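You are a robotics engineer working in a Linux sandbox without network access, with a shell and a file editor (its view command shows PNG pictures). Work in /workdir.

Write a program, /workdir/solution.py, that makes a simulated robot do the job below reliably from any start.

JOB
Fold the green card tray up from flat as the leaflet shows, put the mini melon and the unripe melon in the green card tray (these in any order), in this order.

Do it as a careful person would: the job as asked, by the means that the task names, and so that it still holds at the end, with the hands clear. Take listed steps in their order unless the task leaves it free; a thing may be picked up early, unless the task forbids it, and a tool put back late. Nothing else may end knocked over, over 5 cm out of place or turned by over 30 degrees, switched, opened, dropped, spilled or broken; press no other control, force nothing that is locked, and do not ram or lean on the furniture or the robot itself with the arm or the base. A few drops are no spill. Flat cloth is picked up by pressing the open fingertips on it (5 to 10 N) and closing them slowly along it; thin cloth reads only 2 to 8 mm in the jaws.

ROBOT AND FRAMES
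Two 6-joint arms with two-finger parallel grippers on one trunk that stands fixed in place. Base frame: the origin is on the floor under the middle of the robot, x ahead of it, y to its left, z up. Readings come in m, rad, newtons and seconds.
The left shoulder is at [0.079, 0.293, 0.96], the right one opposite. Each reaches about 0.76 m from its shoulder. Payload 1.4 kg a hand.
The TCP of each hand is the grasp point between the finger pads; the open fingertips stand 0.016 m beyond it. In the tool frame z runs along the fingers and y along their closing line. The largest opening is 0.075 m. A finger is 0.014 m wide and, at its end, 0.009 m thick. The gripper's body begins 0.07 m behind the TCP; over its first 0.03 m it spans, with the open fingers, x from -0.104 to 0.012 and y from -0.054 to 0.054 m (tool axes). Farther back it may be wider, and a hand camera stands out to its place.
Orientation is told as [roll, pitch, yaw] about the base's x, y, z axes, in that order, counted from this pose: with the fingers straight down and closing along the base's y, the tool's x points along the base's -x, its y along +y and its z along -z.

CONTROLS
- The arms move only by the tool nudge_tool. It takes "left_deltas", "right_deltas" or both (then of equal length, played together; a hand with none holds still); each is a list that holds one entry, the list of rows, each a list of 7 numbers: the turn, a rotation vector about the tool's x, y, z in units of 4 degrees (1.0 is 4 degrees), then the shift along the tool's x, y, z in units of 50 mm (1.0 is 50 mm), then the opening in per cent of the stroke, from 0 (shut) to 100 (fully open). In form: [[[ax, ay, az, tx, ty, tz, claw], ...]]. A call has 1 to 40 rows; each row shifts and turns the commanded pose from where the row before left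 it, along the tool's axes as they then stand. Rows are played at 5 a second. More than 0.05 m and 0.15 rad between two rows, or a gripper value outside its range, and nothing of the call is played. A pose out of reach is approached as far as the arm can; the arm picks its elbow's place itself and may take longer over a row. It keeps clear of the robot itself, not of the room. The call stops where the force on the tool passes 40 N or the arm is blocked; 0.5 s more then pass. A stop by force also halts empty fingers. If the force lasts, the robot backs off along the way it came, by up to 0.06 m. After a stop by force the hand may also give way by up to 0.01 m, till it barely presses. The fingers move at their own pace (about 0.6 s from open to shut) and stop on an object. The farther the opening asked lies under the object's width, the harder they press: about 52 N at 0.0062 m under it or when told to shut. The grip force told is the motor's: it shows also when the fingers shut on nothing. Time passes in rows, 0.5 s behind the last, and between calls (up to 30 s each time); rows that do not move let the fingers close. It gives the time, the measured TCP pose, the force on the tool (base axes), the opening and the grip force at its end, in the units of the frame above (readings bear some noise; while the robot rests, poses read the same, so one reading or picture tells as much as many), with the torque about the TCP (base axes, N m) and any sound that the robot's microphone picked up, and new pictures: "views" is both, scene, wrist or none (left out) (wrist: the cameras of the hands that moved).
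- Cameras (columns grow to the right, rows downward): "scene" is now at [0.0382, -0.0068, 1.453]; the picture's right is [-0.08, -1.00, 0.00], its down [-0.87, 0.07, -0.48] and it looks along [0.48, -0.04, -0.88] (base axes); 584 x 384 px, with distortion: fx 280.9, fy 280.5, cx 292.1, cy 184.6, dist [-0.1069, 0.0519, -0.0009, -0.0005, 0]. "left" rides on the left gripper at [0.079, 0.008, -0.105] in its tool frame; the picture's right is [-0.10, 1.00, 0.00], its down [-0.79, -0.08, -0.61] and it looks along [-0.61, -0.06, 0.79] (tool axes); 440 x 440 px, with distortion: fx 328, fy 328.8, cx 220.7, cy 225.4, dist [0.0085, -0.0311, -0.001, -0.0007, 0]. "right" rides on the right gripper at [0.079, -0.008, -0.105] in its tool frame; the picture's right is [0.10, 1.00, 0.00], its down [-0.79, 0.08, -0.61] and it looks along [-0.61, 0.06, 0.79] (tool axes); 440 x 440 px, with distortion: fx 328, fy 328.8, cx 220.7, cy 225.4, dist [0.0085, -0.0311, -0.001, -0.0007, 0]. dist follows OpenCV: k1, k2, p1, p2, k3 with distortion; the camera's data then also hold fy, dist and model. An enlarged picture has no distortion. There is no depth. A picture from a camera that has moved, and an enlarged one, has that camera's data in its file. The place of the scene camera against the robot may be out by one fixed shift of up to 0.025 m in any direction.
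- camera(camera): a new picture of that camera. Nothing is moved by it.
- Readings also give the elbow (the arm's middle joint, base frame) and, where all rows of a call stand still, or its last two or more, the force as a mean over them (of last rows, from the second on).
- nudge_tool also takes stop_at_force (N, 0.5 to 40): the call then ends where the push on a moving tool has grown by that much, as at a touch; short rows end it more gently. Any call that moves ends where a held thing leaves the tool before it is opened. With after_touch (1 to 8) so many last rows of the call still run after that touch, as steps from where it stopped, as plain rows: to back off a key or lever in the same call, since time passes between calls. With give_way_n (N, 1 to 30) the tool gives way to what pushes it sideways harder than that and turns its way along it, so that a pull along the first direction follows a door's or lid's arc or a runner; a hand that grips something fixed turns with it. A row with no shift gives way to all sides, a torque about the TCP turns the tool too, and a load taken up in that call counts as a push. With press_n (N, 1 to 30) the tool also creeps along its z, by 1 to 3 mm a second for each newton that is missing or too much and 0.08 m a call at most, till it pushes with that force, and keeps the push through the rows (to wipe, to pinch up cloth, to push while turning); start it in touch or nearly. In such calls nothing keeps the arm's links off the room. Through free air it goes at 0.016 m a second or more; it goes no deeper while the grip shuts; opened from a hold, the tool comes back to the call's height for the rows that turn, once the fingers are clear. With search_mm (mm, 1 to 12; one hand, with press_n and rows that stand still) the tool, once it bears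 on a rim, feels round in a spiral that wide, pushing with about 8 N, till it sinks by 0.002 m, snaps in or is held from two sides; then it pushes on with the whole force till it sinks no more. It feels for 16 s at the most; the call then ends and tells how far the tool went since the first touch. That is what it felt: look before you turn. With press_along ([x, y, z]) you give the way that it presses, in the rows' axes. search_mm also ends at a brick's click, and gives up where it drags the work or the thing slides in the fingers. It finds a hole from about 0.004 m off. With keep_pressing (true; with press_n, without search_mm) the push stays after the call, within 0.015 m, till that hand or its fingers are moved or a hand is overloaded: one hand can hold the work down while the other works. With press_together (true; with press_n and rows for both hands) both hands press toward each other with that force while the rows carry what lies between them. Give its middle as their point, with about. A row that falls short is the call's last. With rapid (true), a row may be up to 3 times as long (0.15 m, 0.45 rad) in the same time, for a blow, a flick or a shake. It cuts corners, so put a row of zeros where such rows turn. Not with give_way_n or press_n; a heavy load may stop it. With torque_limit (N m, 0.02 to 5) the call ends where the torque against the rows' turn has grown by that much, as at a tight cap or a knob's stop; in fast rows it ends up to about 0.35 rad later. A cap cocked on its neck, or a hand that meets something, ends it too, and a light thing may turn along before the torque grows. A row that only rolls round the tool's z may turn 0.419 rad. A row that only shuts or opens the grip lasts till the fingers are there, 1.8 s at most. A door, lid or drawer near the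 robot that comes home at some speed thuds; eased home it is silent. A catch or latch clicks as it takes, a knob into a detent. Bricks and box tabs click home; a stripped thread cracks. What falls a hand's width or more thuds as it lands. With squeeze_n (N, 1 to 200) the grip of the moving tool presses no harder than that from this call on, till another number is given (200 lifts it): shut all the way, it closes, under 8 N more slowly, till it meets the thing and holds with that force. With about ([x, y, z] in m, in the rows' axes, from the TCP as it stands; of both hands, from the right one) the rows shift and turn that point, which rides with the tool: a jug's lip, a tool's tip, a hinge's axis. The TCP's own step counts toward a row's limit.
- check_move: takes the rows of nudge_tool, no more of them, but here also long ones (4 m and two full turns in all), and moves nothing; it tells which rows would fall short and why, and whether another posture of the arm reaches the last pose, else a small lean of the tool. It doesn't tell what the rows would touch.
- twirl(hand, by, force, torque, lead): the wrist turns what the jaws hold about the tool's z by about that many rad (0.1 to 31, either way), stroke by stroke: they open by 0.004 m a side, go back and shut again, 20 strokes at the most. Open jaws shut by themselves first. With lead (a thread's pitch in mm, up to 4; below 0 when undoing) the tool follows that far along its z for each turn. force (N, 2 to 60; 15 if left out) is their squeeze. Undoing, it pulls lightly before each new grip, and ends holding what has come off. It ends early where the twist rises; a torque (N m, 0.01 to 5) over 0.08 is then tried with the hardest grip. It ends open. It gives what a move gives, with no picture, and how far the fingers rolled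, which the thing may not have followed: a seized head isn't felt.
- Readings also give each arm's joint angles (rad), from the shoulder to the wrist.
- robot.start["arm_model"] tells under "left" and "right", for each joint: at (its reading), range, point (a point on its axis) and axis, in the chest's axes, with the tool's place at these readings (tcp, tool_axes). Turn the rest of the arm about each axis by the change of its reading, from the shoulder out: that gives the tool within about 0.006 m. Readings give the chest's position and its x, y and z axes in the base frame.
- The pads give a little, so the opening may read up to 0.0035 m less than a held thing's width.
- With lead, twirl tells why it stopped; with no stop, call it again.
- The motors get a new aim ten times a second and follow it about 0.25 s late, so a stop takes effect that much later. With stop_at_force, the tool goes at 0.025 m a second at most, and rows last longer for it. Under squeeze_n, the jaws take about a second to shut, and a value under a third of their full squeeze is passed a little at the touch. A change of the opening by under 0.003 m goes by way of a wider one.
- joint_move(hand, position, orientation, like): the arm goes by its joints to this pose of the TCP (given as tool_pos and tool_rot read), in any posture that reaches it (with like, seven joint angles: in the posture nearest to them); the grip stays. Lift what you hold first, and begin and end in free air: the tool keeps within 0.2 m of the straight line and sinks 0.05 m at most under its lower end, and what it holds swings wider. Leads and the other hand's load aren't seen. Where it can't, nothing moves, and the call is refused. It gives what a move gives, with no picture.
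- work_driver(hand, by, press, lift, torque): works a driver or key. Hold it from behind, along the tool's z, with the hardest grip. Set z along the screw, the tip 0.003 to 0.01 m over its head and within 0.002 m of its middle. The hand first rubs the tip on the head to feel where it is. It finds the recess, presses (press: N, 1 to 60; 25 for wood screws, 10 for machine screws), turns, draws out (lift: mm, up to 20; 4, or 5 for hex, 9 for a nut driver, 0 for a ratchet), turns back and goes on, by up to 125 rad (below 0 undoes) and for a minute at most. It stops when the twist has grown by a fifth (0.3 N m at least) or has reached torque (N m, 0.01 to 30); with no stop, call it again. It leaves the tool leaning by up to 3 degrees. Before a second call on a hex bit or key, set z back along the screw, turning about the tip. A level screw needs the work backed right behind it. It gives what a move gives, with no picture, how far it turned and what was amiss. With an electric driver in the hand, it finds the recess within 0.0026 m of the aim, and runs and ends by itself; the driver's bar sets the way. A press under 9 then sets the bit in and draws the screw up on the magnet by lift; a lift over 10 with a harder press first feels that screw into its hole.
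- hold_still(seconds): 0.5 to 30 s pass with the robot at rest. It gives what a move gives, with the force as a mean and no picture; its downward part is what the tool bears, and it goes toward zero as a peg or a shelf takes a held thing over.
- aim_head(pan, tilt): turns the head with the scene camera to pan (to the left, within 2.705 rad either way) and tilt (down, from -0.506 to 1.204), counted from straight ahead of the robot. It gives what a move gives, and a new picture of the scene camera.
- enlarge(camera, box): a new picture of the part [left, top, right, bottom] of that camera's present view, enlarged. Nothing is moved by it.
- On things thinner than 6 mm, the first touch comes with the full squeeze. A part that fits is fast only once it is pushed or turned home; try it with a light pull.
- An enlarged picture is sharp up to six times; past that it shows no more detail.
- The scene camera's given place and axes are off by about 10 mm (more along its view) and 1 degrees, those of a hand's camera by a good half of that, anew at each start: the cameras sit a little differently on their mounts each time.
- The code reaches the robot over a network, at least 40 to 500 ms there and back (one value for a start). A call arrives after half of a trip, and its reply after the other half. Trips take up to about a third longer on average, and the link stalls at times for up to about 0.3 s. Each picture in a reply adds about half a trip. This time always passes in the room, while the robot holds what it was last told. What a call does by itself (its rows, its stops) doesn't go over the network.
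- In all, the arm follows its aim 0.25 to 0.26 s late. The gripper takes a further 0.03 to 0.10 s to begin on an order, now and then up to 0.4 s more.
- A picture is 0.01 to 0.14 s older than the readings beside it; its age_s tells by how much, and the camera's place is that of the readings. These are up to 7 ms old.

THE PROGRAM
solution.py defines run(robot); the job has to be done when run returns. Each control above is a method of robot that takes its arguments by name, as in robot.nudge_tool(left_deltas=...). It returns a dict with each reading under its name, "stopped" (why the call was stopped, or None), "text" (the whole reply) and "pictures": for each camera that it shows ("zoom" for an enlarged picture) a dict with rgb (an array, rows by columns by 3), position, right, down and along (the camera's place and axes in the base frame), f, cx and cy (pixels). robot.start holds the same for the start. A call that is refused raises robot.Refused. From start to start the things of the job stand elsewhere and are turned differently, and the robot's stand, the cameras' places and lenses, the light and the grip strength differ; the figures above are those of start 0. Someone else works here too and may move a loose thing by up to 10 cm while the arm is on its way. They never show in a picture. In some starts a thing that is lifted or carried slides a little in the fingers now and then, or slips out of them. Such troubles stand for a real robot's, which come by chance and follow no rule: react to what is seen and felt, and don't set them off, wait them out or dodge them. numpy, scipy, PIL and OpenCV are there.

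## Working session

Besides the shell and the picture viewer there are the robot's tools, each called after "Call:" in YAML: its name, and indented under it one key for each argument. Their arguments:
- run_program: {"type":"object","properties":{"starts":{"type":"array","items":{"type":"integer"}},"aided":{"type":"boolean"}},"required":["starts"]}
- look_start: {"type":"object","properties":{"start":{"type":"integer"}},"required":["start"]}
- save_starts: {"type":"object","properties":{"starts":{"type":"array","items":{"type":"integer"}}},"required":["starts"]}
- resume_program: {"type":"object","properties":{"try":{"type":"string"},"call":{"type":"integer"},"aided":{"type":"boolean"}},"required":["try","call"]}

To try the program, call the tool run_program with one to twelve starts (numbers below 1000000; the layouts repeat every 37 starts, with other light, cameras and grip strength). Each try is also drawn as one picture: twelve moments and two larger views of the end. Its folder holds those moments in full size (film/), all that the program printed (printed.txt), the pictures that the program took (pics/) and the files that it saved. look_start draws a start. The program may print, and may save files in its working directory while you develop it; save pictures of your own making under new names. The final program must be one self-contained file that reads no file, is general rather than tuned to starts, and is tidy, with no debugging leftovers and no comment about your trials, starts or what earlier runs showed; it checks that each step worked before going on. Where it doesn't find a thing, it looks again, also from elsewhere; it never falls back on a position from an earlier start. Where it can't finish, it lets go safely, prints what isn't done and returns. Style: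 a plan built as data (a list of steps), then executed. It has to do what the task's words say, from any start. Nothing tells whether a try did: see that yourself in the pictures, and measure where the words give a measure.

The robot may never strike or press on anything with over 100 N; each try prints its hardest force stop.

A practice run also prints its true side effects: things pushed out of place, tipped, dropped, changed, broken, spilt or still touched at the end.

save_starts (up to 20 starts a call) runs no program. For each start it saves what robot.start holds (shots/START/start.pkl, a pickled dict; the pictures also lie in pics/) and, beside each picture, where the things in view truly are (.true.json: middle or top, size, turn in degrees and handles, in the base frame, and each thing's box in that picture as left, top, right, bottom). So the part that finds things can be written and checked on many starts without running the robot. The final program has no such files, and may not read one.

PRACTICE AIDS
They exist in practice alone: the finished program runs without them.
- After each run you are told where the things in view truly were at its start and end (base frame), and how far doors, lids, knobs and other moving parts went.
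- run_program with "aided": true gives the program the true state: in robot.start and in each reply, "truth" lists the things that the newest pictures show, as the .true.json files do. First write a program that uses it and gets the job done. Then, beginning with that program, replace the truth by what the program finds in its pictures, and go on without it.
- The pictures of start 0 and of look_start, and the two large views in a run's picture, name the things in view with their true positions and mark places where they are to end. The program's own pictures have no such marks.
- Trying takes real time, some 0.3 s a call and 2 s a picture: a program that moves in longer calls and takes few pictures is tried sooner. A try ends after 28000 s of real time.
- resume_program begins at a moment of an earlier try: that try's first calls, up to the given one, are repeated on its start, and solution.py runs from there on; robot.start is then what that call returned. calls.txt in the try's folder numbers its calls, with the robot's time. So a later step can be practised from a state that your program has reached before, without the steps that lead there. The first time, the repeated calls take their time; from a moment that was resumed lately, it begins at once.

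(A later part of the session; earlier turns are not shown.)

```bash
cd /workdir; ls; cat mk.sh; wc -l src/*.py; ls runs | tail -5; cat dev.py; cat e9.py
```

```text
__pycache__
all.py
body.py
cmap.py
col.py
crop.py
dev.py
e1.py
e2.py
e3.py
e4.py
e5.py
e6.py
e7.py
e8.py
e9.py
ed.py
errs.pkl
geo.py
leaf.pkl
lib0.py
m1.out
mk.sh
mock.out
mock.py
mock_all.txt
mont.py
old
p.out
pics
runs
sh.py
shots
solution.py
src
start0
t.py
t1.py
t10.py
t11.py
t12.py
t13.py
t14.py
t15.py
t16.py
t17.py
t18.py
t19.py
t2.py
t20.py
t21.py
t22.py
t23.py
t24.py
t25.py
t26.py
t27.py
t28.py
t29.py
t3.py
t30.py
t4.py
t5.py
t6.py
t7.py
t8.py
t9.py
tab.py
top.py
tr.py
tr.sh
tr2.py
v
vlib.py
#!/bin/bash
cd /workdir; cat src/*.py "$@" > solution.py; python3 -m py_compile solution.py
   227 src/a_arm.py
   110 src/b_tray.py
   101 src/c_rig.py
   480 src/d_plan.py
   489 src/e_see.py
   602 src/f_steps.py
   135 src/g_run.py
  2144 total
052_start18
052_start21
052_start34
052_start4
052_start5
import pickle, time
np.set_printoptions(precision=3, suppress=True, linewidth=170)
_print = print
def print(*a):
    if __name__ == 'mock': return _print(*a)
    with open('trace.txt', 'a') as f: _print(*a, file=f)
def truth_of(reply): return {t['name'].replace('green card tray ', ''): t for t in reply.get('truth', [])}
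def tray_from_truth(T, old=None):
    if 'green card tray' in T:
        t = T['green card tray']; y = np.radians(t['yaw'])
        if old is not None: y = old.yaw + (y - old.yaw + np.pi/2) % np.pi - np.pi/2
        else: y = y if np.sin(y) < 0 else y - np.pi
        tray = Tray(t['centre'][0], t['centre'][1], y)
    else: tray = Tray(old.x, old.y, old.yaw)
    if old is not None: tray.angles = dict(old.angles)
    tops = {}
    for n, t in T.items():
        if 'pivot' not in t: continue
        u, v, _ = tray.local(np.array(t['pivot'])); e, s, a = int(np.sign(u)), int(np.sign(v)), np.radians(t['now'])
        if 'ear' in n: tray.angles['ear', e, s] = a
        elif 'outer' in n: tray.angles['outer', e] = a
        elif 'top' in n or 'inner' in n: tops.setdefault(e, []).append(a)
        else: tray.angles['wall', s] = a
        if 'top' in n: TOPS[e] = f'(t{t["now"]:.0f})'
    for e, a in tops.items(): tray.angles['inner', e] = 2*np.mean(a)
    return tray
def leaflet_from_truth(t):
    y = np.radians(t['yaw']); back = heading(y + np.pi/2); c = np.array([*t['centre'][:2], TABLE])
    if back @ c < 0: back = -back
    return Leaflet(c - back*0.0965, back)
def fmt(tray):
    A = {k: int(round(np.degrees(a))) for k, a in tray.angles.items()}
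    return (f"({tray.x:.3f},{tray.y:.3f},{np.degrees(tray.yaw):.0f}) W{A['wall',-1]},{A['wall',1]} " +
            ' '.join(f"[{e:+d} E{A['ear',e,-1]},{A['ear',e,1]} O{A['outer',e]} I{A['inner',e]}{TOPS.get(e,'')}]" for e in SIDES if any(abs(a) > 1 for k, a in A.items() if k[0] != 'wall' and k[1] == e)))
TOPS = {}
CALLS = [0]; PICS = [0]; TRUE = {'tray': None, 'things': {}}; OVERRIDE = False
def keep(*item):
    if __name__ != 'mock':
        with open(f'log{CALLS[0]//250:02}.pkl', 'ab') as f: pickle.dump(item, f)
_call = Rig.call
def call(self, control, **k):
    CALLS[0] += 1
    t0 = self.reply['clock']; r = _call(self, control, **k)
    rows = max([len(v[0]) for n, v in k.items() if n.endswith('_deltas')], default=0)
    if rows and not r['stopped'] and r['clock'] - t0 < rows*.2 + .45: print(f"   SHORT call {CALLS[0]} {r['clock']-t0:.1f}s for {rows} rows")
    picture = None
    if control in ('camera', 'enlarge'):
        PICS[0] += 1; picture = dict(next(iter(r['pictures'].values())) if control == 'x' else r['pictures']['zoom' if control == 'enlarge' else k['camera']])
        picture['rgb'] = cv2.imencode('.png', picture['rgb'])[1].tobytes()
        if T := truth_of(r):
            TRUE['things'].update(T)
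            if TRUE['tray'] or 'green card tray' in T: TRUE['tray'] = tray_from_truth(T, TRUE['tray'])
    keep('call', CALLS[0], control, k, {n: v for n, v in r.items() if n not in ('pictures', 'arm_model', 'text') and (picture or n != 'truth')}, picture)
    if r['heard']: print('   HEARD', r['heard'])
    if r['stopped']: print(f'   STOP #{CALLS[0]}', r['stopped'][:90])
    return r
Rig.call = call
def off(a, b):
    d = np.degrees(a.numbers() - b.numbers()); names = ['W-', 'W+', 'E--', 'E-+', 'E+-', 'E++', 'O-', 'O+', 'I-', 'I+']
    return f"{a.distance_to(b)*1e3:.0f}mm " + ' '.join(f'{n}{x:+.0f}' for n, x in zip(names, d[3:]) if abs(x) > (8 if n[0] == 'I' else 3.5))
class DevEyes(Eyes):
    def scene(self, around=None):
        self.taken.append(Eyes.scene(self, around)); return self.taken[-1]
    def hand(self, arm):
        self.taken.append(Eyes.hand(self, arm)); return self.taken[-1]
    def calibrate(self, arms, hands):
        seen = Eyes.calibrate(self, arms, hands); true = TRUE['tray']
        if seen: print('survey', fmt(seen.tray), f'share {seen.share:.2f}', true and off(seen.tray, true), 'scene', (seen.views[0].error*1e3).round(), 'mounts', {a[0]: (m*1e3).round().tolist() for a, m in self.mounts.items()})
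        keep('calibrate', CALLS[0], self.scene_error)
        return seen
    def sight(self, tray, arms, creases, search):
        self.taken = []; first = CALLS[0] + 1; before = [self.hand_error(a) for a in arms]
        seen = Eyes.sight(self, tray, arms, creases, search); true = TRUE['tray']
        keep('sight', first, CALLS[0], tray.numbers(), arms, creases, search, self.scene_error, self.mounts, seen.tray.numbers(), [v.error for v in seen.views], seen.share, true and true.numbers())
        self.remark = f"s{seen.share:.2f}{'W' * (len(self.taken) > len(arms) + 1)} d{((seen.views[1].error[:3] - before[0])*1e3).round()}"
        if true: self.remark += ' off ' + off(seen.tray, true)
        return seen
class DevJob(Job):
    def __init__(self, robot):
        Job.__init__(self, robot); self.eyes = DevEyes(self.rig); self.eyes.taken = []
        keep('start', {**{k: v for k, v in robot.start.items() if k != 'pictures'}}, self.eyes.casts)
        if T := truth_of(robot.start): TRUE['things'].update(T); TRUE['tray'] = tray_from_truth(T) if 'green card tray' in T else None
    def survey(self):
        Job.survey(self); T = TRUE['things']
        print('leaflet', self.leaflet.foot[:2], round(np.degrees(np.arctan2(*self.leaflet.back[1::-1]))), 'leaflet' in T and (leaflet_from_truth(T['leaflet']).foot - self.leaflet.foot)[:2])
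    def note_melons(self, views):
        seen = Job.note_melons(self, views); T = TRUE['things']; keep('melons', CALLS[0], len(views), {n: (self.melons[n].centre, self.melons[n].yaw) for n in seen})
        print('   melons', *(f"{n[0]} {self.melons[n].centre}" + (f" off {((self.melons[n].centre - T[n]['centre'])*1e3).round()} {(np.degrees(self.melons[n].yaw) - T[n]['yaw'] + 90) % 180 - 90:.0f}" if n in T else '') for n in sorted(seen)))
        return seen
    def begin(self, step): print(f"== #{CALLS[0]} {self.rig.reply['clock']:.0f}s {step.name}")
    def look(self, arms, creases=(), search=False):
        try: return Job.look(self, arms, creases, search)
        finally: print(f"   {'SEE' if creases or search else 'aim'} {arms[0][0]}", fmt(self.tray) if creases or search else '', getattr(self.eyes, 'remark', ''))
    def drag(self, goal):
        print(f'== #{CALLS[0]} drag to', fmt(goal)[:19]); Job.drag(self, goal)
    def look_closely(self, name, *a):
        d = Job.look_closely(self, name, *a); T = TRUE['things']; m = self.melons[name]
        print('   close', (d*1e3).round(), name in T and f"off {((m.centre - T[name]['centre'])*1e3).round()} {(np.degrees(m.yaw) - T[name]['yaw'] + 90) % 180 - 90:.0f}")
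        return d
    def note(self, tag, arm):
        rig, tray = self.rig, self.tray
        f = np.array(rig.reply[arm + '_wrist_force']); p = rig.pose(arm)
        s = f"   {tag} {arm[0]} {(tray.local(p.tip)*1e3).round()} F{np.array([f@tray.way(1,0), f@tray.way(0,1), f[2]]).round()} w{p.opening*1e3:.1f}"
        if TRUE['tray'] and __name__ != 'mock' and tag.split()[0] in ('pushed', 'pinched', 'lifted', 'pressed'): rig.call('camera', camera=arm); s += ' ' + (fmt(TRUE['tray']) if tag[:3] not in ('pin', 'pre') else ' '.join(f"O{TRUE['tray'].degrees('outer', e):.1f} I{TRUE['tray'].degrees('inner', e):.1f}{TOPS.get(e)}" for e in [int(np.sign(tray.local(p.tip)[0]))]))
        print(s)
    def get_set(self, step):
        p = Job.get_set(self, step); T = self.tray; R = p.R
        print(f"   hold {(T.local(self.rig.pose(self.holder).tip)[:2]*1e3).round()} posture {p.arm[0]} at {(T.local(p.path[0].point + p.shift)*1e3).round()} z({R[:,2]@T.way(1,0):.2f},{R[:,2]@T.way(0,1):.2f}) x{np.degrees(np.arctan2(R[:,0]@T.way(0,1),R[:,0]@T.way(1,0))):.0f}")
        return p
    def plan_at(self, name, makers, arms, like=None):
        p = Job.plan_at(self, name, makers, arms, like); m = self.melons[name]
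        if p:
            d = (m.centre - self.eyes.hand_error(p.arm) - p.path[0].point)[:2]
            print(f"   {makers[0].func.__name__[6:]} {p.arm[0]} {getattr(p.path[-1], 'offset', [0]*3)[2]*1e3:.0f}/{length(d)*1e3:.0f} tilt {np.degrees(np.arccos(-p.R[2,2])):.0f} slope {np.degrees(np.arcsin(abs(p.R[2,1]))):.0f} cam {p.R[2,0]:.1f} skew {np.degrees(np.arcsin(abs(p.R[:,1]@heading(m.yaw)))):.0f}")
        return p
JOB = DevJob
_plan = make_plan
def make_plan(job):
    return [(t, [replace(s, tries=min(s.tries, 3)) for s in steps]) for t, steps in _plan(job)[-1:]]
```

```bash
cd /workdir; cat src/a_arm.py src/b_tray.py
```

```text
"""Folds a roll-end card tray up from its flat blank and puts two melons into it."""
from collections import Counter
from contextlib import suppress
from dataclasses import dataclass, field, replace
from functools import partial
from itertools import islice, product
from typing import Callable

import cv2
import numpy as np
from scipy.optimize import least_squares
from scipy.spatial.transform import Rotation

# ------------------------------------------------------------------ geometry
# Vectors lie along an array's last axis, so most functions here take one item or many.

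UP = np.array([0.0, 0.0, 1.0])
TOOL_DOWN = np.diag([-1.0, 1.0, -1.0])
TABLE = 0.740


class StepFailed(Exception):
    """A step could not be carried out."""


def each(values):
    """Numbers, made ready to scale as many vectors."""
    return np.asarray(values)[..., None]


def dot(a, b):
    return (a * b).sum(-1)


def length(v):
    return np.linalg.norm(v, axis=-1)


def unit(v):
    return v / each(length(v))


def turn(vector):
    """Rotation matrix of a rotation vector."""
    return cv2.Rodrigues(np.asarray(vector, float))[0]


def turn_vector(matrix):
    return Rotation.from_matrix(matrix).as_rotvec()


def heading(angle):
    return np.stack([np.cos(angle), np.sin(angle), np.zeros_like(angle)], -1)


def axes(z, x):
    """Tool axes with the fingers along z and the camera's side as near to x as can be."""
    z = unit(z)
    x = unit(x - z * each(dot(x, z)))
    return np.stack([x, np.cross(z, x), z], -1)


# ------------------------------------------------------------------ the arms

ARMS = ("left", "right")
OTHER = {"left": "right", "right": "left"}
MIRROR = {"left": -1, "right": 1}
ARM_BASE = {"left": np.array([0.06, 0.3, 0.96]), "right": np.array([0.06, -0.3, 0.96])}
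SHOULDER, UPPER_ARM, FOREARM, WRIST, ELBOW_BEND = 0.02, 0.264, 0.2523, 0.0741, 0.24
WRIST_TO_TCP = np.array([0.0441, 0.0, 0.1662])
JOINT_LOW = np.array([-2.583, -1.536, ELBOW_BEND + 0.1, -1.536, 0.035, -2.01])
JOINT_HIGH = np.array([3.019, 2.059, 3.054, 1.536, 3.107, 2.01])
JOINT_STIFFNESS = np.array([200.0, 200.0, 200.0, 20.0, 20.0, 20.0])
FINGERTIP = np.array([0.0, 0.0, 0.016])
FINGER_WIDTH, FINGER_THICKNESS, FULL_OPENING = 0.014, 0.009, 0.075


@dataclass
class Pose:
    """Place and axes of a hand's TCP, and the opening of its jaws."""
    p: np.ndarray
    R: np.ndarray
    opening: float = 0.0

    def shifted(self, by):
        return Pose(self.p + by, self.R, self.opening)

    def opened(self, opening):
        return Pose(self.p, self.R, opening)

    @property
    def tip(self):
        return self.p + self.R @ FINGERTIP


def joints_for(arm, pose):
    """The six joint angles that give a pose; not numbers where it is too far."""
    wrist = pose.p - pose.R @ WRIST_TO_TCP - ARM_BASE[arm]
    swing = np.arctan2(wrist[..., 1], wrist[..., 0])
    out, z = heading(swing), pose.R[..., 2]
    yaw = np.arcsin(np.clip(dot(z, heading(swing + np.pi / 2)), -1, 1))
    pitch = np.arctan2(dot(z, out), z[..., 2]) % (2 * np.pi)
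    ahead = dot(wrist, out) - SHOULDER - WRIST * np.sin(pitch)
    above = wrist[..., 2] - WRIST * np.cos(pitch)
    cosine = (ahead ** 2 + above ** 2 - UPPER_ARM ** 2 - FOREARM ** 2) / (2 * UPPER_ARM * FOREARM)
    elbow = np.arccos(np.where(np.abs(cosine) <= 1, cosine, np.nan))
    shoulder = np.arctan2(ahead, above) - np.arctan2(FOREARM * np.sin(elbow), UPPER_ARM + FOREARM * cosine)
    unrolled = out * each(np.cos(pitch)) - UP * each(np.sin(pitch))
    roll = np.arctan2(-dot(unrolled, pose.R[..., 1]), dot(unrolled, pose.R[..., 0]))
    m = MIRROR[arm]
    return np.stack([m * swing, shoulder, elbow + ELBOW_BEND, pitch - shoulder - elbow - ELBOW_BEND,
                     np.pi / 2 - m * yaw, m * roll], -1)


def joint_room(q):
    """How far the nearest joint is from the end of its range."""
    return np.nan_to_num(np.minimum(q - JOINT_LOW, JOINT_HIGH - q).min(-1), nan=-1.0)


def spare_reach(q):
    """About how much farther the arm could stretch."""
    return 0.0645 * ((q[..., 2] - ELBOW_BEND) ** 2 - (JOINT_LOW[2] - ELBOW_BEND) ** 2)


def chain(arm, q, opening=0.0):
    """The pose at these joint angles, with a point on each joint's axis and the axes."""
    m, q = MIRROR[arm], np.moveaxis(q, -1, 0)
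    out, side = heading(m * q[0]), heading(m * q[0] + np.pi / 2)

    def link(angle):
        return out * each(np.sin(angle)) + UP * each(np.cos(angle))

    pitch, yaw, roll = q[1] + q[2] + q[3], each(m * (np.pi / 2 - q[4])), each(m * q[5])
    shoulder = ARM_BASE[arm] + SHOULDER * out
    elbow = shoulder + UPPER_ARM * link(q[1])
    wrist = elbow + FOREARM * link(q[1] + q[2] - ELBOW_BEND)
    centre = wrist + WRIST * link(pitch)
    unrolled, z = link(pitch + np.pi / 2), link(pitch) * np.cos(yaw) + side * np.sin(yaw)
    R = axes(z, unrolled * np.cos(roll) + np.cross(z, unrolled) * np.sin(roll))
    return (Pose(centre + R @ WRIST_TO_TCP, R, opening),
            np.stack([shoulder - SHOULDER * out, shoulder, elbow, wrist, centre, centre]),
            np.stack([m * np.cross(out, side), side, side, side, m * unrolled, m * z]))


def pushing_joints(arm, pose, force):
    """The aim under which the soft joints hold this pose and push with the fingertips."""
    q = joints_for(arm, pose)
    _, points, directions = chain(arm, q)
    return q + np.moveaxis(dot(directions, np.cross(pose.tip - points, force)), 0, -1) / JOINT_STIFFNESS


def pushing(arm, pose, force):
    q = pushing_joints(arm, pose, force)
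    return pose if np.isnan(q).any() else chain(arm, q, pose.opening)[0]


def raised(arm, q, height):
    """Joint angles on the way up till the fingertips are this high: straight up, else by the shoulder alone."""
    way, pose = [q], chain(arm, q)[0]
    while pose.tip[2] < height and len(way) < 12:
        q = joints_for(arm, pose.shifted(UP * 0.025))
        way.append(q if joint_room(q) > 0.05 else way[-1] - [0, 0.05, 0, 0, 0, 0])
        pose = chain(arm, way[-1])[0]
    return way


def joint_way(corners):
    """Joint angles in small steps along straight lines between the corners."""
    way = [corners[0]]
    for a, b in zip(corners, corners[1:]):
        count = int(np.ceil(np.abs((b - a) / [0.08, 0.08, 0.1, 0.12, 0.12, 0.13]).max()))
        way += [a + (b - a) * (k + 1) / count for k in range(count)]
    return np.array(way)


def ball_row(start, end, radius, count):
    centres = np.linspace(start, end, count, axis=-2)
    return np.concatenate([centres, np.full_like(centres[..., :1], radius)], -1)


FINGER_BALLS = np.vstack([ball_row((0, 0.0045, 0.010), (0, 0.0045, -0.012), 0.007, 3),
                          ball_row((-0.008, 0.0085, -0.025), (-0.008, 0.0135, -0.06), 0.014, 3),
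                          ball_row((-0.02, 0.0075, -0.018), (-0.09, 0.0135, -0.06), 0.012, 5)])
HAND_BALLS = np.vstack([FINGER_BALLS, FINGER_BALLS * [1, -1, 1, 1],
                        *(ball_row((-0.089, y, -0.085), (-0.003, y, -0.085), 0.017, 5) for y in (-0.039, 0, 0.039)),
                        ball_row((0.02, 0, -0.1), (0.06, 0, -0.105), 0.008, 4), [[0.083, 0, -0.11, 0.02]],
                        ball_row((-0.044, 0, -0.11), (-0.044, 0, -0.166), 0.036, 3)])
FINGERS_END, HAND_END = 2 * len(FINGER_BALLS), len(HAND_BALLS)
BALL_SIDES = np.sign(HAND_BALLS[:, 1]) * (np.arange(HAND_END) < FINGERS_END)


def arm_balls(arm, q, opening):
    """Balls (x, y, z, radius) that fill the arm: first the fingers, then the hand's body and the links."""
    pose, (_, shoulder, elbow, wrist, centre, _), directions = chain(arm, q)
    local = HAND_BALLS[:, :3] + each(each(opening) * BALL_SIDES) * [0, 0.5, 0]
    hand = pose.p[..., None, :] + local @ np.swapaxes(pose.R, -1, -2)
    along = unit(wrist - elbow)
    knee = elbow + 0.06 * (along * np.sin(ELBOW_BEND) + np.cross(along, directions[1]) * np.cos(ELBOW_BEND))
    return np.concatenate([np.concatenate([hand, np.ones_like(hand[..., :1]) * HAND_BALLS[:, 3:]], -1),
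                           ball_row(centre, centre - 0.072 * MIRROR[arm] * directions[4], 0.036, 3),
                           ball_row(centre, wrist, 0.04, 3), ball_row(wrist, knee, 0.04, 8),
                           ball_row(knee, elbow, 0.051, 2), ball_row(elbow, shoulder, 0.04, 7)], -2)


def ball_gaps(a, b):
    """The gap of each ball in a to each in b."""
    square = each(dot(a[..., :3], a[..., :3])) + dot(b[:, :3], b[:, :3]) - 2 * a[..., :3] @ b[:, :3].T
    return np.sqrt(np.maximum(square, 0)) - a[..., 3:] - b[:, 3]


def gap_between(a, b):
    """The least gap of each set of balls in a to the set b."""
    return ball_gaps(a, b).min((-2, -1))


def overhang(R, lead):
    """The angle by which the leading side of the shut fingers hangs over; a card's edge sticks under it."""
    edges = R @ np.array([(x, y, -1) for x in (0, -1) for y in (-0.27, 0.27)]).T
    return np.arctan2(lead @ edges, UP @ edges).max(-1)


def touching(point, R, lead, thickness):
    """The pose in which a fingertip this thick reaches down to a point's height and, along lead, just up to it."""
    below, ahead = (each(np.abs(way @ R[..., :2]) @ [FINGER_WIDTH / 2, thickness / 2]) for way in (UP, lead))
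    return Pose(point - R @ FINGERTIP + UP * below - lead * ahead, R, np.zeros(R.shape[:-2]))


# ------------------------------------------------------------------ the tray
# Tray axes: u along its length, v across, h up. A side is -1 or +1 along u (an end) or v (a long wall).

CARD = 0.003
SIDES = (-1, 1)
HALF_LENGTH, HALF_WIDTH, EAR_HINGE = 0.1233, 0.069, 0.120
WALL, OUTER, STRIP, INNER = 0.0634, 0.063, 0.0068, 0.0595
EAR_OUTLINE = np.array([(0, 0.0025), (0.062, 0.0025), (0.062, 0.047), (0.039, 0.059), (0, 0.0617)])
KEPT_SHARE = 0.6  # of the angle to which a crease is held for a while
CREASES = ([("wall", s) for s in SIDES] + [("ear", e, s) for e in SIDES for s in SIDES]
           + [(name, e) for name in ("outer", "inner") for e in SIDES])


def rectangle(depth, half_width):
    return np.array([(0, -half_width), (depth, -half_width), (depth, half_width), (0, half_width)])


@dataclass
class Place:
    """Where a thing lies on the table, and the direction of its length."""
    x: float
    y: float
    yaw: float

    def way(self, u, v, h=0.0):
        c, s = np.cos(self.yaw), np.sin(self.yaw)
        return np.array([c * u - s * v, s * u + c * v, h])

    def at(self, u, v, h=0.0):
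        return self.way(u, v, h) + [self.x, self.y, TABLE]

    def local(self, points):
        return (points - self.at(0, 0)) @ turn(UP * self.yaw)

    def shifted(self, by, spin=0.0):
        return replace(self, x=self.x + by[0], y=self.y + by[1], yaw=self.yaw + spin)

    def toward(self, goal, share):
        return self.shifted(share * (goal.at(0, 0) - self.at(0, 0)), share * (goal.yaw - self.yaw))

    def distance_to(self, other):
        """About how far its corners lie from the other's."""
        return np.hypot(self.x - other.x, self.y - other.y) + 0.12 * abs(self.yaw - other.yaw)


@dataclass
class Tray(Place):
    """The tray, with the angle of each crease; "inner" is the sum of an end wall's two top creases."""
    angles: dict = field(default_factory=lambda: dict.fromkeys(CREASES, 0.0))

    @classmethod
    def of(cls, numbers):
        return cls(*numbers[:3], dict(zip(CREASES, numbers[3:])))

    def numbers(self):
        return np.array([self.x, self.y, self.yaw, *(self.angles[crease] for crease in CREASES)])

    def folded(self, changes):
        return replace(self, angles={**self.angles, **changes})

    def degrees(self, *crease):
        return np.degrees(self.angles[crease])

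    def closed(self, end):
        return self.degrees("outer", end) > 78 and self.degrees("inner", end) > 160

    def loose_creases(self):
        """The creases that have been bent and that no closed end locks."""
        open_ends = [end for end in SIDES if not self.closed(end)]
        creases = [("wall", side) for side in SIDES if len(open_ends) == 2] + [("ear", end, side) for end in open_ends for side in SIDES]
        flaps = [(name, end) for end in open_ends for name in ("outer", "inner") if self.degrees("outer", end) > 12]
        return [crease for crease in creases if abs(self.degrees(*crease)) > 8] + flaps

    def panels(self):
        """For each panel: a point on its hinge, the way away from the hinge, the way along it, and its outline."""
        found = {"floor": (self.at(-HALF_LENGTH, 0, CARD / 2), self.way(1, 0), self.way(0, 1),
                           rectangle(2 * HALF_LENGTH, HALF_WIDTH))}
        for s in SIDES:
            angle = self.angles["wall", s]
            rising, inward = self.way(0, s * np.cos(angle), np.sin(angle)), self.way(0, -s * np.sin(angle), np.cos(angle))
            hinge = self.at(0, s * HALF_WIDTH, CARD / 2)
            found["wall", s] = hinge, rising, self.way(1, 0), rectangle(WALL, EAR_HINGE)
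            for e in SIDES:
                angle = self.angles["ear", e, s]
                found["ear", e, s] = (hinge + self.way(e * EAR_HINGE, 0),
                                      self.way(e, 0) * np.cos(angle) + inward * np.sin(angle), rising, EAR_OUTLINE)
        for e in SIDES:
            hinge, angle = self.at(e * HALF_LENGTH, 0, CARD / 2), self.angles["outer", e]
            for name, depth, half in (("outer", OUTER, 0.0705), ("strip", STRIP, 0.0645), ("inner", INNER, 0.0645)):
                rising = self.way(e * np.cos(angle), 0, np.sin(angle))
                found[name, e] = hinge, rising, self.way(0, 1), rectangle(depth, half)
                hinge, angle = hinge + depth * rising, angle + self.angles["inner", e] / 2
        return found

    def corners(self):
        return np.vstack([hinge + outline @ [rising, along] for hinge, rising, along, outline in self.panels().values()])

    def room_for(self, balls, ignoring=()):
        """Each ball's gap to the nearest panel that is not ignored."""
        gaps = []
        for name, (hinge, rising, along, outline) in self.panels().items():
            if name not in ignoring:
                local = (balls[..., :3] - hinge) @ np.column_stack([rising, along, np.cross(rising, along)])
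                gaps.append(length(local - np.clip(local, [*outline.min(0), 0], [*outline.max(0), 0])))
        return np.min(gaps, 0) - balls[..., 3] - CARD / 2


PLACE_FOR_WALLS, PLACE_FOR_ENDS = Tray(0.41, 0.08, np.radians(-55)), Tray(0.42, 0.03, np.radians(-80))  # where the arms work best
```

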